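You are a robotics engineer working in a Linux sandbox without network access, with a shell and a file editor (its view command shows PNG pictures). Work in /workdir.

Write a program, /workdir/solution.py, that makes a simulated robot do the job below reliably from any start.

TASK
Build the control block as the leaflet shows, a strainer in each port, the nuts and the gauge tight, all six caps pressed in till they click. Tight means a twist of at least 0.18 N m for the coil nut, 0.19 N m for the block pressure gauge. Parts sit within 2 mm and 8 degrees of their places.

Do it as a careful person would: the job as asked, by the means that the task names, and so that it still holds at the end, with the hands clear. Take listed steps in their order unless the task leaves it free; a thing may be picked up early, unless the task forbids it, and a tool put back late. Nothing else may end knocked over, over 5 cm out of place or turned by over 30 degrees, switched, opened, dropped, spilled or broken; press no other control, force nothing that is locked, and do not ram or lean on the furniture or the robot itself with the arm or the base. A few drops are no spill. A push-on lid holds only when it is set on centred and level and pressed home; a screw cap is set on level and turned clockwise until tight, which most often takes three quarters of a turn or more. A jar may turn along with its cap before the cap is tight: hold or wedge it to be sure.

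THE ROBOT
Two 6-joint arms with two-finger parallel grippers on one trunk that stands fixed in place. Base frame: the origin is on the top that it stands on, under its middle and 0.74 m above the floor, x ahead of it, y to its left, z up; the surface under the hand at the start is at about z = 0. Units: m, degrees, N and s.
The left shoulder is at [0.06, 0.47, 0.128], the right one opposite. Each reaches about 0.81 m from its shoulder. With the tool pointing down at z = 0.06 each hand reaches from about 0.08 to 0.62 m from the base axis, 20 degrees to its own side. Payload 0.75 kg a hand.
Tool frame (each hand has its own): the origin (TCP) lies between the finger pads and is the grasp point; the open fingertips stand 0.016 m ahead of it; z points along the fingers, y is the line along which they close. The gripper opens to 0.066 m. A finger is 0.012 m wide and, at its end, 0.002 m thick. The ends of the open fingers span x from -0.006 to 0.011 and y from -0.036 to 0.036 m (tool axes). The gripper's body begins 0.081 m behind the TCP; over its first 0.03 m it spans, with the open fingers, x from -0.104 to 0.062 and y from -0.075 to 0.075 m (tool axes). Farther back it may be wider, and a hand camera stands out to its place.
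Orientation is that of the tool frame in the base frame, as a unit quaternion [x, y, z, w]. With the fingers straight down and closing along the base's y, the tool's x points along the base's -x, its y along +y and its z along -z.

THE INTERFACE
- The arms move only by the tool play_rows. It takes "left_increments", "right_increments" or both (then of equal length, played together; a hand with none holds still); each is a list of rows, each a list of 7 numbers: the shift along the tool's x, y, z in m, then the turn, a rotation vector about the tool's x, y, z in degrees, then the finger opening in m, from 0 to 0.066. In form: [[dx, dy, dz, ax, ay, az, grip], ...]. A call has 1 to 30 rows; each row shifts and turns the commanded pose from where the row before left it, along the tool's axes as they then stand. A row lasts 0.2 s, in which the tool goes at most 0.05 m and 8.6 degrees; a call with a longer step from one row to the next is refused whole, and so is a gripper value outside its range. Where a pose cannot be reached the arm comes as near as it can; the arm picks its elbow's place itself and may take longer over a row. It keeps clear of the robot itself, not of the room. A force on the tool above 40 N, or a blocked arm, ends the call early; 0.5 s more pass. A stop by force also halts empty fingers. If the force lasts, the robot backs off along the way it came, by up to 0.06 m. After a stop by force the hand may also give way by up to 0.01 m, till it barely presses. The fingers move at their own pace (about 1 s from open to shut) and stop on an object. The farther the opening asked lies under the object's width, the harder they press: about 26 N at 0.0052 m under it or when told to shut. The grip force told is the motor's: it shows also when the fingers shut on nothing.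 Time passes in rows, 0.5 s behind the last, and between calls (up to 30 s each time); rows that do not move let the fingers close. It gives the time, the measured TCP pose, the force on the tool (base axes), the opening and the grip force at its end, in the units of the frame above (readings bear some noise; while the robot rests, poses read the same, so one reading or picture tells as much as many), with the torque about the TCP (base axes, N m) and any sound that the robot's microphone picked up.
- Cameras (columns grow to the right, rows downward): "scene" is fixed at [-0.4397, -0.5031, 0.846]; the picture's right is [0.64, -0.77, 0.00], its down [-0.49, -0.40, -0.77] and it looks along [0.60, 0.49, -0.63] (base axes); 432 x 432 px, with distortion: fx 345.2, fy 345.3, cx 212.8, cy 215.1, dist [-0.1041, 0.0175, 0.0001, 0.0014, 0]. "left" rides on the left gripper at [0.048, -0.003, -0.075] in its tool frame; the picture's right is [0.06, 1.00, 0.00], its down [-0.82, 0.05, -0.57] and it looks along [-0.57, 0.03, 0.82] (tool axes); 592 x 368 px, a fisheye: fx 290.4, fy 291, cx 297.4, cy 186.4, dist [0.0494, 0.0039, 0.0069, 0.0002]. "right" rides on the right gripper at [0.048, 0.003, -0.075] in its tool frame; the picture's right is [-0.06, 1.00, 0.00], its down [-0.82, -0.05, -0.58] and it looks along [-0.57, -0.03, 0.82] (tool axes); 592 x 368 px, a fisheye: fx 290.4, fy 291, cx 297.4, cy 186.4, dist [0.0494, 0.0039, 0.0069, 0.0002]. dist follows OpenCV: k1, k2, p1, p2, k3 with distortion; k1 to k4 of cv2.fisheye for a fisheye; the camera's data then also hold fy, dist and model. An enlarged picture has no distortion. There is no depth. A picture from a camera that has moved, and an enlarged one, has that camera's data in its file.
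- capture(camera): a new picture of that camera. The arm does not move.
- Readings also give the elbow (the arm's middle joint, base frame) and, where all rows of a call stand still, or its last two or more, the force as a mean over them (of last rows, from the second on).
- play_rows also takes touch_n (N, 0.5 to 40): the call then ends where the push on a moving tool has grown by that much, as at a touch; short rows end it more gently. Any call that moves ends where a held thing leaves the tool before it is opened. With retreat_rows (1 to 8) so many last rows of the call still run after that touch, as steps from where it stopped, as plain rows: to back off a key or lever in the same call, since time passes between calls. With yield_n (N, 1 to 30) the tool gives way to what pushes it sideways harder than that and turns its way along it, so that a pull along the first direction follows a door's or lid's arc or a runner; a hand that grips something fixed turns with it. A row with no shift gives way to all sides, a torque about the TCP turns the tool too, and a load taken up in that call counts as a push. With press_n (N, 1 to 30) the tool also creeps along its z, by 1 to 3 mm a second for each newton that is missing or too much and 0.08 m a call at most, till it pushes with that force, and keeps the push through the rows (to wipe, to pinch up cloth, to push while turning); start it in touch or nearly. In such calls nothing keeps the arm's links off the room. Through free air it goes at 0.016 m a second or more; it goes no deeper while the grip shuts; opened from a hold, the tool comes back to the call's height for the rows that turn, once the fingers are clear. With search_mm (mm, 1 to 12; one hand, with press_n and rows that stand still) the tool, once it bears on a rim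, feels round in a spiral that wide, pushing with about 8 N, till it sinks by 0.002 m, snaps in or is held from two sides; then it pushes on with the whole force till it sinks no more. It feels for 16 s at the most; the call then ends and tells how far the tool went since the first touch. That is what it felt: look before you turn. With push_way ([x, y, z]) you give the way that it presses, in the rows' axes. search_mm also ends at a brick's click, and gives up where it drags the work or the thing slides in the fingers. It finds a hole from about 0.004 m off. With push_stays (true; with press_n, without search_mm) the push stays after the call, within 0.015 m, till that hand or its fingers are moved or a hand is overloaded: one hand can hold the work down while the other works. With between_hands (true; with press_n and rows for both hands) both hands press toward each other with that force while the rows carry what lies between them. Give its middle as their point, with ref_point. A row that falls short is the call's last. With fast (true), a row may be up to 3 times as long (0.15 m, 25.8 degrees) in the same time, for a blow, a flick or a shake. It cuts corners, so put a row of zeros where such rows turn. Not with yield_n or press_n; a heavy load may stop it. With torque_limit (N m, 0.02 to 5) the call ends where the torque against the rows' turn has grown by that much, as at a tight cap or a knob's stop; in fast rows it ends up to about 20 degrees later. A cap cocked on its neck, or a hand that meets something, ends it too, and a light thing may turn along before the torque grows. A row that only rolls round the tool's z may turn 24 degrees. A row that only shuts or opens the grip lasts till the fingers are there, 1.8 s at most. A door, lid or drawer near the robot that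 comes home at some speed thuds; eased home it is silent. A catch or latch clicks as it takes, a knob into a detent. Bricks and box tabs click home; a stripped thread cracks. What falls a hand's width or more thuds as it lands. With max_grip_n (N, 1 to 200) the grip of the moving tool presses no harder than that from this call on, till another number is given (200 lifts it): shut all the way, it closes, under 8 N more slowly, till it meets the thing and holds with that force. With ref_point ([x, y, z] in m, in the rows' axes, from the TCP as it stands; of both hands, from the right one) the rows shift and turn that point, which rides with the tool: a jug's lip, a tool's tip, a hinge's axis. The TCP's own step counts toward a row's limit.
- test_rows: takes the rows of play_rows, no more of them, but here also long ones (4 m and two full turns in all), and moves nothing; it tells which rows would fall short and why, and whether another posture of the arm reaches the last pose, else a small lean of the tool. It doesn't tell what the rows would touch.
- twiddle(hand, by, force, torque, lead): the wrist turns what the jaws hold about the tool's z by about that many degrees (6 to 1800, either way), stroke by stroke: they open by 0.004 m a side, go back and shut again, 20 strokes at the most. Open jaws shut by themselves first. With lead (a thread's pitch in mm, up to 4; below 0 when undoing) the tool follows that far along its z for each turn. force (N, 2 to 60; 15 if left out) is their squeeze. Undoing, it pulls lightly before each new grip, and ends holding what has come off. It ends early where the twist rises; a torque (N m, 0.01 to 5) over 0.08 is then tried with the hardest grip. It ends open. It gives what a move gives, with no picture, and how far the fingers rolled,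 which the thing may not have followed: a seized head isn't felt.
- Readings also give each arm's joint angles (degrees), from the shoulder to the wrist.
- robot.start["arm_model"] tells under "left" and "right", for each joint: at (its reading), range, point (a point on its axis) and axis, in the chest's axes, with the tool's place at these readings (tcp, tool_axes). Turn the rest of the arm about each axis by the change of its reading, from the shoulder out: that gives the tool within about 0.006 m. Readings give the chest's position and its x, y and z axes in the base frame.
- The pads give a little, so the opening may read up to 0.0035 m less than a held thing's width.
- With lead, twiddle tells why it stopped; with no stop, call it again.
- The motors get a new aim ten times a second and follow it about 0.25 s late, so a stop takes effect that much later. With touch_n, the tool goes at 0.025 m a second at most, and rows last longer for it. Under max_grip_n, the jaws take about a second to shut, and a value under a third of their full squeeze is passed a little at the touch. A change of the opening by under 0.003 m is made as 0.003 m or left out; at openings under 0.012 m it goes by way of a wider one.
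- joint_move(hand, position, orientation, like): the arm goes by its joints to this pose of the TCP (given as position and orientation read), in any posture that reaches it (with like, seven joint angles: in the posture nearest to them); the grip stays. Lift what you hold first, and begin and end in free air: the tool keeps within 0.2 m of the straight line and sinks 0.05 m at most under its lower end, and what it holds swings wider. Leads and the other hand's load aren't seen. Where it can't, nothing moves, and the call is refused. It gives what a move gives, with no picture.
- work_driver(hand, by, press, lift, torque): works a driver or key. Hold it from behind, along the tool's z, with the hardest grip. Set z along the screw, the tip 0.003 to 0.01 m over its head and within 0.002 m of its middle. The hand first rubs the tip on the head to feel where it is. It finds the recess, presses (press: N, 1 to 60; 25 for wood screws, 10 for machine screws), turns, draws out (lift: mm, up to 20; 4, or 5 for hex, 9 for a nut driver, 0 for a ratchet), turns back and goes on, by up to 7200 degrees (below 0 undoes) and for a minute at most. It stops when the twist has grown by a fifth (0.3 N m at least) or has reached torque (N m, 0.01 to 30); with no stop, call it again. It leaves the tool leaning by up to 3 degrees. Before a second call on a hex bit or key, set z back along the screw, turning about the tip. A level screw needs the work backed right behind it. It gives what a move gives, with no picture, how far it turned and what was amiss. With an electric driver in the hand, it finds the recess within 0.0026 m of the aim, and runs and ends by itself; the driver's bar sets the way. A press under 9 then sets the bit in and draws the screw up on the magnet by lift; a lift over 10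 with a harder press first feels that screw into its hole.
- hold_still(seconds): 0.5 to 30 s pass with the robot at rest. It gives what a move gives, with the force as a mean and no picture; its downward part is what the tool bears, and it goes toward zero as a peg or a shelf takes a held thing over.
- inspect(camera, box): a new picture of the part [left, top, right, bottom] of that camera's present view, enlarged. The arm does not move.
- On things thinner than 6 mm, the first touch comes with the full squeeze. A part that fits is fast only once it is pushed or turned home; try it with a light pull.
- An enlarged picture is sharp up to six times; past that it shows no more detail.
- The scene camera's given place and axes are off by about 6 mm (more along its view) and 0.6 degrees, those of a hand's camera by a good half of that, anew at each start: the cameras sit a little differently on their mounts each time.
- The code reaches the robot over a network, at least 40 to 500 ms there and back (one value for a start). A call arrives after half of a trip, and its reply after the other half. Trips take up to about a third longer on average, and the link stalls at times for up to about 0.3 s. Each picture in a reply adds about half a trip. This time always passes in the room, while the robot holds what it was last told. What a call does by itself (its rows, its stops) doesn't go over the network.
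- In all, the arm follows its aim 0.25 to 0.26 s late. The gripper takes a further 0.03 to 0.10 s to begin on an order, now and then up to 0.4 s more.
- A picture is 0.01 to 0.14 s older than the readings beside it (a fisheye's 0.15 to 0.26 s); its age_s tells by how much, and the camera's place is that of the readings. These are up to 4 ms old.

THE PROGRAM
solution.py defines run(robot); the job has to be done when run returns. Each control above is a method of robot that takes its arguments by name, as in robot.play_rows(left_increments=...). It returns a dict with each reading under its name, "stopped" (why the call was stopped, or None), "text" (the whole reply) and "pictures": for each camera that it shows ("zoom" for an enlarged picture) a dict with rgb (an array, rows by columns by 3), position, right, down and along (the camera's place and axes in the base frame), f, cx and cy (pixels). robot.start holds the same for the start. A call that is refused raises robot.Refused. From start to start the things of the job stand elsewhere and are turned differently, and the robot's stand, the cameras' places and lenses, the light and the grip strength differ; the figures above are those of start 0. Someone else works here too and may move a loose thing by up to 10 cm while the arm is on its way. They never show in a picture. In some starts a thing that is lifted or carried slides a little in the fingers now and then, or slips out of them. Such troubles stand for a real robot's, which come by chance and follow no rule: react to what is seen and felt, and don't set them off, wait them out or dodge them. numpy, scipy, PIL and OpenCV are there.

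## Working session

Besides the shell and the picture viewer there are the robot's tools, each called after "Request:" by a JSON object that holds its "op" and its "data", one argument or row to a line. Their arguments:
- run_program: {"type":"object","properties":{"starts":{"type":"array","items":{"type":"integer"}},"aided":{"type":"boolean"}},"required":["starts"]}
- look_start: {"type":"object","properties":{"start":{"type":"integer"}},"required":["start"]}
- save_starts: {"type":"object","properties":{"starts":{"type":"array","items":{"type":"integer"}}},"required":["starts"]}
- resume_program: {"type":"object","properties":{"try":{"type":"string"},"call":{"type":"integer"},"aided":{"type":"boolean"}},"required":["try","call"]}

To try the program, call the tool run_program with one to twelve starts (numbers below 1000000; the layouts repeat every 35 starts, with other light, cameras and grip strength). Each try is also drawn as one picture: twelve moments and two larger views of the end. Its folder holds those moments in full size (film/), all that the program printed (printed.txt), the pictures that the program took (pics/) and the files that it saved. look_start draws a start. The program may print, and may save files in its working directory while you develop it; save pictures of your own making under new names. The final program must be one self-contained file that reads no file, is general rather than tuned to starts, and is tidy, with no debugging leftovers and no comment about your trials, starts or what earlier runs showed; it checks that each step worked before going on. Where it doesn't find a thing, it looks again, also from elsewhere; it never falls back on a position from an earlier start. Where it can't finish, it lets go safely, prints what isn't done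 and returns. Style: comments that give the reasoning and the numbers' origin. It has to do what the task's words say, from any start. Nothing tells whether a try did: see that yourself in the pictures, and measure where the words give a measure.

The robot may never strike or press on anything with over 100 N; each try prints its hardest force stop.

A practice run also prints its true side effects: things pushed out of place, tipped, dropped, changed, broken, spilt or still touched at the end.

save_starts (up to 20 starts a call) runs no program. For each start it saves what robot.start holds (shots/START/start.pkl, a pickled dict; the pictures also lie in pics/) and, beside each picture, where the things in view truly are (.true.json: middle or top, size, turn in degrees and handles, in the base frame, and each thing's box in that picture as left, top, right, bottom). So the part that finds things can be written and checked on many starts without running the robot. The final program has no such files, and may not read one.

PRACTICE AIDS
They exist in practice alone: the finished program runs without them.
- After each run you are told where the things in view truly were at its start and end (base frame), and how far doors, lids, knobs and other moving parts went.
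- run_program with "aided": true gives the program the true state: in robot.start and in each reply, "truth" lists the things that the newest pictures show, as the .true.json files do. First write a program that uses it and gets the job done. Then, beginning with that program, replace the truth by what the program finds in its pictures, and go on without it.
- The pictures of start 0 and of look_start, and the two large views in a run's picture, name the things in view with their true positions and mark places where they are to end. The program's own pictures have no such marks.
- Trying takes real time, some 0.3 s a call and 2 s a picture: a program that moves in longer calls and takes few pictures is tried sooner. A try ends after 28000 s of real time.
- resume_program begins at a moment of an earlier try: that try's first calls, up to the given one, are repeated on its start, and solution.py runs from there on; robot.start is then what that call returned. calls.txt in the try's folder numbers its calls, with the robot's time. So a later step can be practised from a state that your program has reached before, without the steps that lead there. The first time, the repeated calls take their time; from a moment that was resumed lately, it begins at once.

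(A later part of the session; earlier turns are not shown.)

```bash
cd /workdir && cat dev/src/40_room.py dev/src/60_bench.py
```

```text
# ---------------------------------------------------------------- keeping clear of things

class Solid:
    """A box, or a cylinder about its own z if it is round."""

    def __init__(self, T, low, high, round=False):
        low, high = np.array(low, float), np.array(high, float)
        self.half, self.round = (high - low) / 2, round
        self.middle = apply(T, (low + high) / 2)
        self.axes = T[:3, :3]
        ring = ([rz(a)[:2, 0] * 1.04 for a in np.arange(12) * 30 * DEG] if round
                else itertools.product((-1, 1), (-1, 1)))
        self.corners = self.middle + (np.array([(x, y, z) for x, y in ring for z in (-1, 1)]) * self.half) @ self.axes.T
        self.low, self.high = self.corners.min(0), self.corners.max(0)
        self.corners[:, 2] = np.maximum(self.corners[:, 2], 0)  # what lies under the table hides nothing

    def distance(self, X):
        Y = np.abs((X - self.middle) @ self.axes)
        if self.round:
            d = [np.hypot(Y[..., 0], Y[..., 1]) - self.half[0], Y[..., 2] - self.half[2]]
        else:
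            d = [Y[..., k] - self.half[k] for k in range(3)]
        return np.sqrt(sum(np.maximum(e, 0) ** 2 for e in d)) + np.minimum(np.maximum.reduce(d), 0)


def post(T, foot, radius, height):
    return Solid(T, np.array(foot) - (radius, radius, 0), np.array(foot) + (radius, radius, height), round=True)


def block_solids(T):
    solids = [Solid(T, (-0.055, -0.135, 0), (0.055, 0.135, BLOCK_TOP)),
              Solid(T, (-0.065, -0.160, 0), (0.065, 0.160, 0.012)),
              Solid(T, (0.046, -0.060, 0), (0.052, 0.126, 0.080))]
    solids += [post(T, (x, y, 0), 0.0075, 0.020) for x in (-0.054, 0.054) for y in (-0.149, 0.149)]
    solids += [post(T, stem, radius, height) for stem in STEMS for radius, height in ((0.0065, 0.071), (0.014, 0.007))]
    return solids


LEAFLET_FOOT, RACK_SIZE = (0.19, 0.42), (0.06, 0.19)


def leaflet_solids(T):
    """The leaflet's board leans back by 30 degrees from the front edge of its foot; props stand behind it."""
    board = T @ pose((-LEAFLET_FOOT[0] / 2, 0, 0.002), ry(30 * DEG))
    return [Solid(board, (-0.002, -0.212, 0), (0.16, 0.212, 0.335))]


def rack_solids(T):
    return [Solid(T, (-0.031, -0.096, 0), (0.031, 0.096, 0.021))]


def robot_solids():
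    """The camera pole and the two arm bases, 5 mm stouter than they are, as no picture has placed them."""
    here = np.eye(4)
    return [post(here, (0, 0, 0), 0.036, 1.0), post(here, (0, 0, 0), 0.055, 0.085)] + [
        post(here, (*shoulder(hand)[:2], 0), radius, height)
        for hand in SIDE for radius, height in ((0.113, 0.02), (0.075, 0.16))]


def finger_balls(width):
    """Balls (x, y, z, radius) in the tool frame that cover the fingers."""
    balls = []
    for z in (0.0145, 0.011, 0.006, 0.0, -0.007, -0.015, -0.024, -0.034, -0.046, -0.060, -0.074):
        half = np.interp(z, (-0.075, -0.045, 0.016), (0.022, 0.027, 0.0055))
        inner, outer = np.interp(z, (-0.055, 0.016), (0.007, 0)), np.interp(z, (-0.04, 0.016), (0.026, 0.003))
        radius = (outer - inner) / 2
        for x in np.linspace(radius - half, half - radius, 3):
            balls += [(x, side * (width / 2 + inner + radius), z, radius * 1.1) for side in (-1, 1)]
    return np.array(balls)


# The fingers' rail, the bracket on the -x side, the camera on the +x side and the wrist.
BODY_BALLS = np.array(
    [(x, y, -0.093, 0.018) for x in (-0.012, 0.012) for y in np.linspace(-0.066, 0.066, 7)]
    + [(x, y, z, 0.02) for x, z in ((-0.098, -0.110), (-0.075, -0.112), (-0.100, -0.130), (-0.05, -0.125))
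       for y in (-0.01, 0.01)]
    + [(0.05, 0, -0.08, 0.019), (0.045, 0, -0.105, 0.02)] + [(0, 0, z, 0.045) for z in (-0.13, -0.165, -0.2)])


def clearance(arm, q, balls, solids):
    """For each row of joint angles, the least gap (up to 4 cm) of the forearm and the tool's balls to the solids."""
    elbow, wrist, tool = links(arm.hand, q + arm.offsets)
    X = np.concatenate([balls[:, :3] @ tool[:, :3, :3].swapaxes(1, 2) + tool[:, None, :3, 3],
                        np.linspace(wrist, elbow, 7, axis=1)], 1)
    X, radius = apply(arm.base, X), np.r_[balls[:, 3], [0.04] * 7]
    low, high = (X - radius[:, None]).min(1) - 0.04, (X + radius[:, None]).max(1) + 0.04
    gap = np.full(len(q), 0.04)
    for solid in solids:
        near = ((low < solid.high) & (high > solid.low)).all(1)
        if near.any():
            gap[near] = np.minimum(gap[near], (solid.distance(X[near]) - radius).min(1))
    return gap


def level_slab(top):
    return Solid(np.eye(4), (-2, -2, -1), (2, 2, top))


def within_reach(arm, T):
    """T, with the fingers leaned away from the shoulder as little as makes it reachable."""
    across = unit(np.cross(T[:3, 3] - shoulder(arm.hand), EZ))
    for lean in np.arange(0, 60, 3) * DEG:
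        leaned = pose(T[:3, 3], turn(across * lean) @ T[:3, :3])
        q = arm.joints_for(leaned)
        if q[2] > JOINT_LOW[2] + 8 * DEG and q[4] < JOINT_HIGH[4] - 2 * DEG:
            return leaned
    return T


LEVERS = np.array([0.6, 0.6, 0.45, 0.2, 0.25, 0.12])  # metres that a radian of each joint moves the hand at most


def plan_route(arm, goal, solids, balls):
    """Joint waypoints from here to the pose `goal`: the shortest free way through a set of way stations.

    The arm trails its aim by up to about 15 mm, so the margin is 18 mm once the ends are left.
    """
    ends = np.array([arm.q, arm.joints_for(goal)])
    if not arm.allows(ends[1]):
        raise Setback("a pose is out of reach")
    snug = clearance(arm, ends, balls, solids) - 2 * MM

    def free(q):
        away = np.abs(q[:, None] - ends) @ LEVERS
        margin = np.minimum((snug + 0.1 * np.maximum(away - 0.03, 0)).min(1), 0.018)
        return clearance(arm, q, balls, solids) >= margin

    def passable(a, b):
        return free(np.linspace(a, b, 2 + int(np.abs(b - a) @ LEVERS / 0.012))).all()

    if passable(*ends):
        return [ends[1]]
    stations = [arm.joints_for(within_reach(arm, moved(T, EZ * height)))
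                for T in (arm.tool, goal) for height in (0.025, 0.05, 0.08, 0.12, 0.17, 0.23)]
    for x, y, z in itertools.product((0.18, 0.27, 0.38), (0.12, 0.25, 0.4), (0.11, 0.19, 0.28)):
        q = arm.joints_for(within_reach(arm, pose((x, -y * SIDE[arm.hand], z), downward(0))))
        stations += [np.r_[q[:5], roll] for roll in (*ends[:, 5], 0)]
    stations = np.array(stations)
    stations = np.r_[ends, stations[arm.allows(stations) & free(stations)]]
    length, checked = norm((stations[:, None] - stations) * LEVERS, axis=2) + 0.02, set()
    for _ in range(400):  # legs are checked only when the shortest way wants them
        previous, route = dijkstra(length, indices=0, return_predecessors=True)[1], [1]
        while route[0] > 0:
            route.insert(0, previous[route[0]])
        if route[0] < 0:
            break
        for leg in set(zip(route, route[1:])) - checked:
            checked.add(leg)
            if not passable(*stations[list(leg)]):
                length[leg] = length[leg[::-1]] = np.inf
        if np.isfinite(length[route[:-1], route[1:]]).all():
            return list(stations[route[1:]])
    raise Setback("no free way for the arm")
# ---------------------------------------------------------------- the bench: what is where, and getting about

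def looking_at(point, yaw, lean, distance):
    """The tool pose that has `point` in the camera's free field, 18 degrees off the fingers' way."""
    R = downward(yaw, lean)
    return pose(point - R @ (0.048 - distance * np.sin(18 * DEG), 0, distance * np.cos(18 * DEG) - 0.075), R)


def stock(shape):
    """How many of these the leaflet calls for."""
    return 1 if shape is GAUGE else 3


class Bench:
    """The two arms and all that is known about the things on the table."""

    # Looks at the block for the left arm (mirrored for the right): y on the block, yaw, lean, distance.
    # They turn each wrist joint through most of its range, which tells the joints' offsets apart.
    CALIBRATION_LOOKS = ((0.03, -60, 0, 0.27), (0.05, 0, 0, 0.22), (0.06, 80, 0, 0.22), (0.07, 30, 25, 0.22),
                         (0.08, -60, -25, 0.22), (0, -60, 25, 0.25), (0.06, -150, 20, 0.23),
                         (0.06, -200, 0, 0.21), (0.04, -90, 0, 0.19), (0.10, -60, -10, 0.36))

    def __init__(self, robot):
        self.arms = [Arm(robot, hand) for hand in SIDE]
        self.calibration = Calibration(self.arms)
        self.fixtures, self.loose, self.fitted = robot_solids(), [], []
        self.unexplored = [level_slab(0.13)]  # until it has been looked at, all that is low may be taken
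        self.out, self.wide, self.tried = set(self.arms), {}, set()

    @property
    def block(self):
        return self.calibration.block

    def solids(self, but=None):
        return self.fixtures + self.unexplored + [
            solid for part in self.loose + self.fitted if part is not but for solid in part.solids()]

    def go(self, arm, T, grip=None):
        """Takes an arm to the pose T, once the other one is out of the way."""
        for other in self.out - {arm}:
            self.park(other)
        self.out.add(arm)
        self.travel(arm, T, arm.grip if grip is None else grip)

    def park(self, arm):
        self.travel(arm, pose((0.3, -0.47 * SIDE[arm.hand], 0.3), downward(0)), arm.grip)
        self.out.discard(arm)

    def travel(self, arm, T, grip):
        balls = np.r_[finger_balls(max(grip, arm.width)), BODY_BALLS]
        if arm.load:
            box = list(itertools.product(*np.linspace(arm.load.shape.low, arm.load.shape.high, 3).T))
            balls = np.r_[balls, np.c_[apply(arm.load.T, box), np.zeros(len(box))]]
        # With the margin, the slab keeps the hand over any part that someone may have moved meanwhile.
        route = plan_route(arm, T, self.solids() + [level_slab(0.04)], balls)
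        arm.grip = grip
        arm.follow(route)

    # ---- learning the arms' errors and the place of the block

    def calibrate(self):
        """Finds the block and views it from many sides with each hand; returns the views."""
        for arm in self.arms:
            arm.sync()
        self.find_block()
        # The leaflet's stand has not been seen yet; it would be beyond the block.
        self.unexplored = [Solid(self.block, (0.16, -0.3, 0), (0.4, 0.3, 0.3))]
        views = []
        for arm in self.arms:
            k, good = -SIDE[arm.hand], 0
            for n, (y, yaw, lean, distance) in enumerate(self.CALIBRATION_LOOKS * 2):
                again = n >= len(self.CALIBRATION_LOOKS)
                if again and good >= 7:
                    break
                self.fixtures = robot_solids() + block_solids(self.block)
                T = looking_at(apply(self.block, (0, y * k, BLOCK_TOP)), (yaw - 20 * again) * DEG * k,
                               lean * DEG, distance + 0.03 * again)
                try:
                    self.go(arm, within_reach(arm, T))
                except Setback:
                    continue
                view = self.wide[arm] = arm.look()
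                fit = search_block(view) or fit_block(view, inv(view.camera) @ self.block, 0.005, 0.02, (14, 10, 6, 3, 2))
                if fit.share > 0.6 and fit.count > 80:
                    self.calibration.add(view, fit)
                    good += 1
                views.append(view)
            if good < 5:
                raise Setback(f"the {arm.hand} hand does not see the block well enough")
            arm.mount_doubt = 1.5 * MM
        self.fixtures = robot_solids() + block_solids(self.block)
        return views

    def find_block(self):
        """Looks over the ground that both arms reach, then farther afield."""
        for (x, y), arm in itertools.product(((0.32, 0.05), (0.25, 0), (0.32, 0.2), (0.2, 0.2), (0.4, 0.1)), self.arms):
            k = -SIDE[arm.hand]
            try:
                self.go(arm, within_reach(arm, looking_at(np.array([x, y * k, BLOCK_TOP]), -60 * DEG * k, 0, 0.28)))
            except Setback:
                continue
            view = arm.look()
            fit = search_block(view)
            if fit:
                self.calibration.add(view, fit)
                return
        raise Setback("the block is nowhere to be seen")

    # ---- looking over the table

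    def hidden(self, view, camera=None):
        """The pixels in which the fingers or known things stand, with a border for what is not exact."""
        lumps = [solid.corners for solid in self.fixtures] + [lump for part in self.fitted for lump in part.lumps()]
        if view.arm.load:
            lumps += [apply(view.arm.tool, lump) for lump in view.arm.load.lumps()]
        mask = view.hidden | view.cover(lumps, view.camera if camera is None else camera)
        return cv2.dilate(mask, np.ones((5, 5), np.uint8))

    def cells(self, step):
        """Places on the table that an arm can get at."""
        X = np.array([(x, y, 0) for x in np.arange(-0.03, 0.63, step) for y in np.arange(-0.6, 0.61, step)])
        X = X[np.min([norm(X - shoulder(hand), axis=1) for hand in SIDE], 0) < 0.68]
        return X[np.min([solid.distance(X) for solid in self.fixtures], 0) > 0.008]

    def in_sight(self, view, camera, cells):
        """On which cells a part would be seen whole, and not too much aslant."""
        hidden = np.pad(self.hidden(view, camera)[::4, ::4], 1, constant_values=1)
        hidden = cv2.dilate(hidden, np.ones((7, 7), np.uint8))
        seen = unit(camera[:3, 3] - cells)[:, 2] > np.cos(42 * DEG)
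        for z in (0, 0.03):
            Y = np.maximum(apply(inv(camera), cells + EZ * z), (-9, -9, MM))
            at = np.clip(view.pixels(Y) / 4 + 1, 0, len(hidden) - 1).astype(int)
            seen &= hidden[at[:, 1], at[:, 0]] == 0
        return seen

    def scan(self, cells, interest, distance=0.32):
        """Yields wide views, each time the one that shows the most unseen interest for the least travel."""
        options, solids, balls = [], self.solids(), np.r_[finger_balls(OPEN), BODY_BALLS]
        twist = np.random.default_rng(len(self.tried)).uniform(0, 45) * DEG  # a new search looks from new sides
        for arm, x, y in itertools.product(self.arms, (0.05, 0.18, 0.31, 0.44, 0.55), (0, 0.12, 0.25, 0.38, 0.5)):
            for yaw in np.arange(8) * 45 * DEG + twist:
                T = within_reach(arm, looking_at(np.array([x, -y * SIDE[arm.hand], 0]), yaw, -10 * DEG, distance))
                q, view = arm.joints_for(T), self.wide[arm]
                if arm.allows(q) and clearance(arm, q[None], balls, solids) > 0.025:
                    options.append((arm, T, q, self.in_sight(view, T @ view.in_tool, cells)))
        while options:
            gains = [interest[seen].sum() / (1 + 2 * (arm not in self.out) + np.abs(q - arm.q).max() / 2)
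                     for arm, _, q, seen in options]
            arm, T, q, seen = options.pop(int(np.argmax(gains)))
            if interest[seen].sum() < 2:
                return
            self.tried.add(q.tobytes())
            try:
                self.go(arm, T, OPEN)
            except Setback:
                continue
            view = arm.look()
            interest = interest * ~self.in_sight(view, view.camera, cells)
            yield view

    def survey(self, views):
        """Completes the calibration's views to a map of the leaflet, the rack and the parts."""
        cells = self.cells(0.025)
        unseen = ~np.any([self.in_sight(view, view.camera, cells) for view in views], 0)
        views = views + list(itertools.islice(self.scan(cells, unseen * 1.0), 16))
        for size, level, solids in ((LEAFLET_FOOT, 0, leaflet_solids), (RACK_SIZE, 0.01, rack_solids)):
            T = find_footprint(((view, colour_masks(view, self.hidden(view))) for view in views), self.block, size, level)
            if T is not None:
                self.fixtures += solids(T)
                if size == LEAFLET_FOOT:
                    self.unexplored = []
        for view in views:
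            self.update(view)

    def missing(self, shape):
        known = self.loose + self.fitted + [arm.load for arm in self.arms if arm.load]
        return stock(shape) - sum(part.shape is shape for part in known)

    def search(self, shapes, near=None):
        """Looks over the table until none of these shapes is missing, first round the point `near`."""
        cells = self.cells(0.02)
        interest = np.ones(len(cells))
        if near is not None:
            interest += 200 * np.exp(-norm((cells - near)[:, :2], axis=1) / 0.05)
        views = self.scan(cells, interest, 0.28)
        while any(self.missing(shape) > 0 for shape in shapes) and (view := next(views, None)):
            self.update(view)

    def update(self, view):
        """Takes a view into the map of loose parts."""
        hidden = self.hidden(view)
        masks = colour_masks(view, hidden)
        found = [part for part in find_parts(view, masks, hidden) if part.weight > 0.3]
        for part in self.loose[:]:
            pixels, showing = part.showing(view, hidden)
            # From afar, the arm's remaining error may shift a small part's picture by half its size.
            if showing > 0.5 and unit(view.camera[:3, 3] - part.middle)[2] > 0.7:
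                if masks["table"][cv2.dilate(np.uint8(pixels), np.ones((7, 7), np.uint8)) > hidden].mean() > 0.9:
                    self.loose.remove(part)
        for part in sorted(found, key=lambda part: part.weight):
            rivals = [other for other in self.loose
                      if norm((other.middle - part.middle)[:2]) < 0.55 * (other.shape.span + part.shape.span)]
            if all(other.weight * 0.8 < part.weight for other in rivals):
                self.loose = [other for other in self.loose if other not in rivals] + [part]
        for shape in SHAPES:  # there are no spare parts, so the least well seen of too many is stale or false
            for _ in range(-self.missing(shape)):
                self.loose.remove(min((part for part in self.loose if part.shape is shape),
                                      key=lambda part: (part in found, part.weight)))

    def confirm(self, view, planned):
        """The part that a close view shows where `planned` was expected, measured finely."""
        planned.weight, shape = 0, planned.shape
        self.update(view)
        for part in self.loose:
            if part.shape is shape and part.rest == planned.rest and norm(part.middle - planned.middle) < 0.015:
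                if shape.round:
                    part.T = pose(part.T[:3, 3], swing(planned.T[:3, 2], part.T[:3, 2]) @ planned.T[:3, :3])
                if norm(rotvec(inv(planned.T) @ part.T)) > 15 * DEG:
                    break
                view.hidden = self.hidden(view)
                fit = part.refit(view, (3 * MM, 3 * MM, 2 * MM, 0.1), (24, 14, 8, 4, 3))
                note('confirm', fit, offset(pose(planned.middle), part.T @ inv(planned.T) @ pose(planned.middle)), 'new' * (part is not planned), view=view, fit=(shape, fit.T))  #D
                if fit.share > 0.5:
                    return part
                self.loose.remove(part)
                break
        raise Setback(f"the {shape.name} is not as it was seen before")
```

```bash
cd /workdir && cat dev/src/70_plan.py dev/src/80_skills.py
```

```text
# ---------------------------------------------------------------- choosing arm, grip and way

HOVER = 0.045  # the hand stops this far over a part to look at it
ROOMS = (0.012, 0.009, 0.006)  # the fingers open this much wider than the part, as space allows
RELAY = 5.0  # setting a part down and taking it anew, in the units of effort()


class Seat:
    """Where a part belongs. `home` is its pose there; its foot meets the hole or the stem `mouth`
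    higher up, and the fingers can take it down to `handed` over home."""

    def __init__(self, shape, home, mouth, handed):
        self.shape, self.home, self.mouth, self.handed = shape, home, mouth, handed
        self.on_stem, self.snaps = shape in (SPACER, COIL, NUT), shape in (PORT_CAP, TERMINAL_CAP)
        self.twist = {NUT: 0.18, GAUGE: 0.19}.get(shape)  # N m that the task calls tight
        self.part, self.clicked, self.done = None, False, False


@functools.cache
def grips_of(shape):
    """Tool poses in the part's frame, from all round each closing axis, and the widths they hold."""
    grips, widths = [], []
    for axis, width, point, limit in shape.holds:
        sides = (1,) if shape.round and axis is EY else (1, -1)  # a round part's spin gives the other side
        for angle, side in itertools.product((*range(-170, 181, 10), -135, -45, 45, 135), sides):
            if abs(angle) <= limit:
                R = swing(EY, axis) @ ry(angle * DEG) @ np.diag([-side, side, -1.0])
                grips.append(pose(point - R @ PAD, R))
                widths.append(width)
    return np.array(grips), np.array(widths)


def headroom(tools, width, level=0.0):
    """How far the tool poses must be raised to keep the open fingers' ends 1.5 mm over the level."""
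    x, y, z = np.moveaxis(np.abs(tools[..., 2, :3]), -1, 0)
    return np.maximum(level + 1.5 * MM + 0.0058 * x + (width / 2 + 0.008) * y + 0.016 * z - tools[..., 2, 3], 0)


def opening_for(arm, tool, width, solids):
    """The opening that leaves the fingers about as much room outside as inside."""
    q = arm.joints_for(moved(tool, EZ * np.array([[0], [0.008], [0.02]])))
    return width + max(ROOMS, key=lambda room: min(room / 2, 1.5 * clearance(arm, q, finger_balls(width + room), solids).min()))


def effort(arm, tools, width, solids, heights):
    """How awkward the tool poses are, when raised by each of `heights`; infinite if they cannot be taken.

    One unit is a lean of 30 degrees, an elbow 15 degrees into its weak stretch, or a gap of 7 mm.
    """
    q = arm.joints_for(moved(tools, EZ * np.array(heights)[:, None, None]))
    spare = np.array([4, 4, 0, 4, 3, 4]) * DEG  # for the corrections on the spot
    cost = np.where((arm.allows(q - spare) & arm.allows(q + spare)).all(0), 0.0, np.inf)
    cost += (np.arccos(np.clip(-tools[:, 2, 2], -1, 1)) / (30 * DEG)) ** 2
    cost += (np.maximum(45 * DEG - q[..., 2].min(0), 0) / (15 * DEG)) ** 2
    gap, balls = np.full(len(tools), 0.014), np.r_[finger_balls(width + min(ROOMS)), BODY_BALLS]
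    for raised in q:
        alive = np.isfinite(cost) & (gap > MM)
        if alive.any():
            gap[alive] = np.minimum.reduce([gap[alive], clearance(arm, raised[alive], balls, solids),
                                            clearance(arm, raised[alive], BODY_BALLS, [level_slab(0)])])
    return np.where(gap > MM, cost + 0.014 / np.maximum(gap, MM) - 1, np.inf)


class Planner:
    """Finds the least effort by which parts of one shape get to their seats.

    A part may have to be set down on the way: to pass it to the other arm, to stand it up or to
    take it at another angle. `whim` adds chance to the efforts, so that a retry goes another way.
    """

    def __init__(self, bench, shape, whim=0.0):
        self.bench, self.shape, self.whim = bench, shape, whim
        self.grips, self.widths = grips_of(shape)
        self.spins = pose(R=rz(np.arange(36 if shape.round else 1) * 10 * DEG))
        self.random = np.random.default_rng(round(whim * 1000))

    def reckon(self, places, grips, widths, solids, heights, lean):
        """For each place, arm and grip: the least effort, and the part's pose spun about its axis to suit."""
        spun = np.array(places)[:, None] @ self.spins
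        tools = spun[:, :, None] @ grips
        lift, askew = headroom(tools, widths), np.abs(tools[..., 2, 1])  # askew: one finger over the other
        usable = (-tools[..., 2, 2] > np.cos(lean)) & (askew < np.sin(22 * DEG)) & (lift < 3 * MM)
        cost = np.full((len(self.bench.arms), *usable.shape), np.inf)
        for (k, arm), width in itertools.product(enumerate(self.bench.arms), set(widths)):
            these = usable & (widths == width)
            if these.any():
                cost[k][these] = effort(arm, moved(tools[these], EZ * lift[these, None]), width, solids, heights)
        cost = (cost + 6 * askew + self.whim * self.random.random(cost.shape)).swapaxes(0, 1)
        return cost.min(2), spun[np.arange(len(spun))[:, None, None], cost.argmin(2)]

    def on_table(self, places, grips, widths, but=None):
        return self.reckon(places, grips, widths, self.bench.solids(but), (0, 0.015, HOVER), 51 * DEG)

    def at_seat(self, seat, grips, widths):
        """A straight push is best made with straight fingers, so a lean is limited to 30 degrees here."""
        low = seat.handed + 5 * MM * (seat.shape is STRAINER)  # the fingers' ends stop on the block there
        heights = np.linspace(0, seat.mouth + 0.008 - low, 3)
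        cost, places = self.reckon([moved(seat.home, EZ * low)], grips, widths, self.bench.solids(), heights, 33 * DEG)
        return cost[0], moved(places[0], -EZ * low)

    def relays(self, lying):
        """Open places on the table in front of the block, as (pose, rest); on the side too, if `lying`."""
        cells, spots = self.bench.cells(0.02), []
        room = np.min([solid.distance(cells + EZ * 0.01) for solid in self.bench.solids()], 0) - self.shape.span
        appeal = np.minimum(room, 0.04) - 0.12 * norm((cells - (0.19, 0, 0)) * (2, 1, 0), axis=1)
        appeal[room < 0.01] = -np.inf
        while len(spots) < 7 and np.isfinite(appeal.max()):
            spots.append(cells[appeal.argmax()])
            appeal[norm(cells - spots[-1], axis=1) < 0.07] = -np.inf
        return [(pose(spot, rz(yaw)) @ resting, rest) for rest, resting in enumerate(self.shape.rests)
                if rest == 0 or lying and abs(resting[2, 2]) < 0.9 for spot in spots[:4 if rest else None]
                for yaw in np.arange(1 if self.shape.spins(rest) else 8) * 45 * DEG]

    def onward(self, seat, table):
        """The effort left once an arm has a grip, and once the part rests at each relay of `table`."""
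        left = self.at_seat(seat, self.grips, self.widths)[0]
        for _ in range(3):
            resting = RELAY + (table + left).min((1, 2))
            left = np.minimum(left, (table + resting[:, None, None]).min(0))
        return left, resting

    def choose_pick(self, parts, seats):
        """The easiest job out of the best sharing of the parts among the seats: seat, arm, part, grip, width."""
        relays = self.relays(any(part.rest for part in parts))
        table = self.on_table([T for T, _ in relays], self.grips, self.widths)[0]
        picks = [self.on_table([part.T], self.grips, self.widths, part) for part in parts]
        onward = [self.onward(seat, table)[0] for seat in seats]
        total = np.array([[cost[0] + left for left in onward] for cost, _ in picks])
        least = np.minimum(total.min((2, 3)), 1000)
        pairs = zip(*linear_sum_assignment(least))
        p, s = min(pairs, key=least.__getitem__)
        if least[p, s] == 1000:
            raise Setback(f"no grip gets a {self.shape.name} to its place")
        k, g = np.unravel_index(total[p, s].argmin(), total[p, s].shape)
        parts[p].T = picks[p][1][0, k, g]
        return seats[s], self.bench.arms[k], parts[p], self.grips[g], self.widths[g]

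    def choose_release(self, arm, seat):
        """Where the part goes as it truly lies in the hand: its pose, and its rest if that is not the seat."""
        k, grip, width = self.bench.arms.index(arm), inv(arm.load.T), np.array([arm.width + 1.4 * MM])
        direct, place = self.at_seat(seat, grip[None], width)
        if direct[k, 0] > RELAY:
            relays = self.relays(arm.load.rest or self.whim)
            places = [T for T, _ in relays]
            cost, spun = self.on_table(places, grip[None], width)
            cost = cost[:, k, 0] + self.onward(seat, self.on_table(places, self.grips, self.widths)[0])[1]
            if cost.min() < direct[k, 0]:
                return spun[cost.argmin(), k, 0], relays[cost.argmin()][1]
        if np.isinf(direct[k, 0]):
            raise Setback(f"no place for the {self.shape.name} as it lies in the hand")
        return place[k, 0], None
# ---------------------------------------------------------------- handling parts

def examine(arm):
    """Measures how the part truly lies in the fingers: it shifts when they shut, and may slide later."""
    load, best = arm.load, None
    view = arm.look(apply(arm.tool @ load.T, load.shape.middle), load.shape.span + 0.016)
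    seen_from = inv(view.in_tool)
    for x, z, tilt in sorted(itertools.product((0, -4, 4), (0, 4, -4), (0, -12, 12)), key=np.count_nonzero):
        guess = pivoted(PAD, pose((x * MM, 0, z * MM), ry(tilt * DEG))) @ load.T
        fit = load.shape.fit(view, lambda d: seen_from @ pivoted(PAD, nudge(d)) @ guess,
                             (2 * MM, MM, 2 * MM, 0.015, 0.06, 0.02), (24, 14, 8, 4, 3))
        if best is None or fit.score > best.score + 0.03:
            best = fit
        if best.share > 0.65:
            break
    note('exam', best, offset(pose(PAD), view.in_tool @ best.T @ inv(load.T) @ pose(PAD)), 'n%d' % np.count_nonzero((x, z, tilt)), view=view, fit=(load.shape, best.T))  #D
    if best.share < 0.3:
        raise Setback(f"the {load.shape.name} cannot be made out in the hand")
    load.T = view.in_tool @ best.T


def pick(bench, arm, part, grip, width):
    """Looks at the part from close by, takes it by the grip and lifts it."""
    def grasp():
        tool = part.T @ grip
        return moved(tool, EZ * headroom(tool, width, apply(part.T, part.shape.corners)[:, 2].min()))

    bench.go(arm, moved(grasp(), EZ * HOVER), opening_for(arm, grasp(), width, bench.solids(part)))
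    part = bench.confirm(arm.look(part.middle), part)
    tool, solids = grasp(), bench.solids(part)
    if np.isinf(effort(arm, tool[None], width, solids, (0, 0.015))):
        raise Setback(f"no room for the hand at the {part.shape.name}")
    arm.grip = min(opening_for(arm, tool, width, solids), OPEN)
    # The fingers are lined up while their ends are still over the part.
    over = apply(part.T, part.shape.corners)[:, 2].max() - apply(tool, PAD)[2] + 0.008
    arm.glide(moved(tool, EZ * (over + 0.007)))
    m0 = arm.settle(moved(tool, EZ * over), MM, 2.5 * MM)
    n0 = arm.tries  #D
    arm.glide(moved(tool, EZ * 8 * MM))
    m1 = arm.settle(tool, 0.8 * MM, MM, tries=4)
    slack = apply(inv(arm.tool), part.middle) - apply(inv(grip), part.shape.middle)
    part.weight = 0  # whatever happens now, the next look knows better
    arm.set_grip(0)
    note('grasp', m0, n0, m1, arm.tries, 'w%.1f/%.1f' % (arm.width * 1e3, width * 1e3))  #D
    if not -3.6 * MM < arm.width - width < 1.5 * MM:  # the pads give by up to 3.5 mm
        raise Setback(f"the fingers did not shut on the {part.shape.name} as they should")
    bench.loose.remove(part)
    arm.load = Part(part.shape, moved(inv(grip), slack * (1, 0, 1)), part.rest)
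    arm.rise(HOVER)
    examine(arm)


def bring(bench, arm, place, height):
    """Carries the part to `height` over the pose `place`, and measures it there once more."""
    planned = arm.load.T
    bench.go(arm, within_reach(arm, moved(place, EZ * height) @ inv(planned)))
    examine(arm)
    slid = offset(inv(planned), inv(arm.load.T))
    if norm(slid[:3]) > 4 * MM or norm(slid[3:]) > 6 * DEG:
        raise Setback(f"the {arm.load.shape.name} has slid in the fingers")


def lower(arm, place, gap, tolerance):
    """Sets the part's foot `gap` over the pose `place`; returns the tool pose that would put it there."""
    tool = place @ inv(arm.load.T)
    if (arm.tool - tool)[2, 3] > gap + 0.012:
        arm.glide(moved(tool, EZ * (gap + 0.007)))
    m0 = arm.settle(moved(tool, EZ * gap), tolerance, 1.5 * MM, arm.load.T[:3, 3])
    note('lower', m0, arm.tries, '%.1f°' % (norm(offset(arm.tool, tool)[3:]) / DEG))  #D
    return tool


def let_go(bench, arm):
    arm.set_grip(opening_for(arm, arm.tool, arm.width + MM, bench.solids()))
    arm.load = None


def set_down(bench, arm, place, rest):
    """Rests the part on the table, to be taken anew."""
    shape = arm.load.shape
    bring(bench, arm, place, HOVER)
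    bench.update(arm.look(place[:3, 3]))
    if min(solid.distance(apply(place, shape.middle)) for solid in bench.solids()) < shape.span + 0.005:
        raise Setback("something lies where the part was to be set down")
    arm.hop(moved(lower(arm, place, 3 * MM, 1.5 * MM), -EZ * 2 * MM), free=False)
    rested = arm.tool @ arm.load.T
    note('rested', offset(place, rested))  #D
    let_go(bench, arm)
    bench.loose.append(Part(shape, moved(place, (rested - place)[:3, 3] * (1, 1, 0)), rest))
    arm.rise(HOVER)


def height_in_seat(bench, view, seat, heights):
    """How far over its home the part is seen on the seat's axis, trying from each of `heights`; or None."""
    shape, eye = seat.shape, apply(inv(seat.home), view.camera[:3, 3])
    view.hidden |= view.cover([lump for other in bench.fitted if other is not seat.part and other.T[2, 3] > seat.home[2, 3]
                               for lump in other.lumps()], view.camera)
    seen_from, best = inv(view.camera) @ seat.home, None
    for height in heights:
        def outline(from_part):
            columns = shape.outline(from_part)
            X = columns[0] + EZ * height
            if seat.on_stem:
                hidden = behind_cylinder(eye, X + unit(eye - X) * MM, (0, 0), 0.0068, -1, seat.mouth)
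            else:
                way = (seat.mouth - MM - X[:, 2:]) / (eye[2] - X[:, 2:])
                hidden = (way[:, 0] > 0) & (norm((X + way * (eye - X))[:, :2], axis=1) > 0.0066)
            return [column[~hidden] for column in columns]

        fit = Fit(view, outline, lambda x: seen_from @ pose(x[:3] + EZ * height, rz(x[3])),
                  (0.7 * MM, 0.7 * MM, 2 * MM, 0.08), (20, 12, 7, 4, 3), slack=1.5)
        if best is None or fit.score > best.score + 0.03:
            best = fit
    found = view.camera @ best.T
    note('seat', best, offset(seat.home, found), view=view, fit=(shape, best.T))  #D
    return found if best.share > 0.45 and best.count >= 8 else None


def peck(arm, mouth, depth):
    """Lets the part down in short steps; returns whether it gets `depth` below the pose `mouth`.

    The arm is soft sideways, so a chamfer leads the part in from about a millimetre off.
    """
    tool = lower(arm, mouth, 2.5 * MM, 0.6 * MM)
    seen = []  #D
    for level in (0.5 * MM, 3.5 * MM, 6.5 * MM):
        arm.hop(moved(tool, -EZ * level), free=False)
        sunk = (mouth - arm.tool @ arm.load.T)[2, 3]
        seen.append((arm.tool @ arm.load.T - mouth)[:3, 3])  #D
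        if sunk > depth:
            break
    note('peck', *seen)  #D
    return sunk > depth


# Where to try for a hole (mm): at its reckoned middle, then on two rings round it.
TRIES = np.array([(0, 0, 0)] * 2 + [rz(a * DEG)[:, 0] * 1.1 for a in (0, 180, 60, 240, 120, 300)]
                 + [rz(a * DEG)[:, 0] * 2.1 for a in (30, 210, 90, 270, 150, 330)]) * MM


def insert(bench, arm, seat, place):
    """Puts the part into its hole or over its stem, as far as the fingers can take it, and lets go."""
    def above():
        return (arm.tool @ arm.load.T - seat.home)[2, 3] - seat.handed

    mouth = moved(place, EZ * seat.mouth)
    bring(bench, arm, mouth, 0.02)
    arm.sounds.clear()
    if not any(peck(arm, moved(mouth, shift), min(4 * MM, 0.6 * (seat.mouth - seat.handed))) for shift in TRIES):
        raise Setback(f"the {seat.shape.name} does not go into its place")
    arm.glide(moved(arm.tool, -EZ * (above() + MM)), 0.006)
    note('down', (arm.tool @ arm.load.T - seat.home)[:3, 3], '%.1f' % (above() * 1e3))  #D
    if seat.snaps or above() > 2.5 * MM:  # the pads hold some 25 N along the fingers
        arm.push((10, 16, 22) if seat.snaps else (5, 10), arm.load.T[:3, 3])
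    seat.clicked = arm.heard("snap")
    let_go(bench, arm)
    arm.rise(0.035)
    return arm.look(seat.home[:3, 3] + EZ * seat.shape.middle[2], seat.shape.span + 0.02)


def upright_arm(bench, point, width, solids):
    """The arm that best points straight down at `point`, whichever way its fingers stand; and that pose."""
    tools = pose(point + PAD, downward(np.arange(12) * 30 * DEG))
    costs = [effort(arm, tools, width, solids, (0, 0.004)) + 0.3 * (arm not in bench.out) for arm in bench.arms]
    k, n = np.unravel_index(np.argmin(costs), np.shape(costs))
    if np.isinf(costs[k][n]):
        raise Setback("neither arm can point straight down there")
    return bench.arms[k], tools[n]


def push_home(bench, seat):
    """Presses a cap with the shut fingers' ends, which cannot slide as a grip does."""
    top = seat.part.T[:3, 3] + EZ * (seat.shape.height + 8 * MM)
    arm, tool = upright_arm(bench, top, 0, bench.solids(seat.part))
    bench.go(arm, within_reach(arm, moved(tool, EZ * 0.02)), 0)
    arm.sounds.clear()
    arm.glide(moved(tool, EZ * 7 * MM))
    arm.settle(tool, MM, 1.5 * MM)
    arm.hop(moved(tool, -EZ * 6 * MM), free=False)
    note('touch', apply(arm.tool, PAD) - seat.home[:3, 3])  #D
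    try:
        arm.push((16, 22, 27, 32), EZ * 0.016)
    finally:
        seat.clicked = arm.heard("snap")
    arm.rise(0.03)


STROKE = 165 * DEG  # the last joint turns 175 degrees either way


def tighten(bench, seat):
    """Screws a nut or the gauge home, stroke by stroke, by the last joint alone; returns the arm."""
    _, width, point, _ = seat.shape.holds[0]
    arm, tool = upright_arm(bench, apply(seat.home, point + EZ * 3 * MM), width, bench.solids(seat.part))
    opening = width + 0.009

    def take_hold(roll):
        """Grips anew at this angle of the last joint; returns the twist that its own friction shows."""
        arm.roll(roll - 6 * DEG - arm.q[5])
        m0 = arm.settle(arm.tool_at(np.r_[arm.joints_for(tool)[:5], arm.q[5]]), 0.7 * MM, 1.2 * MM)
        arm.roll(6 * DEG)
        idle = arm.twist
        arm.set_grip(0)
        note('hold', m0, arm.tries, 'idle%.2f w%.1f' % (idle, arm.width * 1e3))  #D
        if abs(arm.width - width) > 4 * MM:
            raise Setback(f"the fingers did not shut on the {seat.shape.name} as they should")
        return idle

    def nipped_up():
        """Turns on in steps of 2 degrees, till the twist is half as much again as is asked for.

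        A weak grip slips before that, and walks off the part if it slips for long; then five steps
        beyond the mark will do.
        """
        idle, beyond = take_hold(-60 * DEG), 0
        seen = []  #D
        for _ in range(20):
            arm.roll(2 * DEG)
            twist = arm.twist - idle
            seen.append(round(float(twist), 2))  #D
            beyond += twist > 1.15 * seat.twist
            if beyond >= 5 or beyond >= 2 and twist > 1.6 * seat.twist:
                note('nip', seen, arm.sounds)  #D
                return True
        note('nip', seen, arm.sounds)  #D
        return False

    bench.go(arm, within_reach(arm, moved(tool, EZ * 0.025)), opening)
    arm.glide(moved(tool, EZ * 4 * MM))
    # The stop on torque comes about 0.3 s late; the big gauge, on which no grip slips, is turned slower.
    step = (11 if seat.shape is NUT else 5.5) * DEG
    for _ in range(14):
        take_hold(-STROKE)
        stopped = None
        while not stopped and arm.q[5] < STROKE - 8 * DEG:
            stopped = arm.roll(min(STROKE - arm.q[5], 29.9 * step), step, torque_limit=0.1)
        note('stroke', '%.0f° %.2f' % (arm.q[5] / DEG, arm.twist), apply(arm.tool, PAD) - apply(tool, PAD), said())  #D
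        arm.set_grip(opening)
        tight = stopped and nipped_up()
        if stopped:
            arm.set_grip(opening)
        if tight:
            arm.rise(0.03)
            return arm
    raise Setback(f"the {seat.shape.name} turns without getting tight")
```

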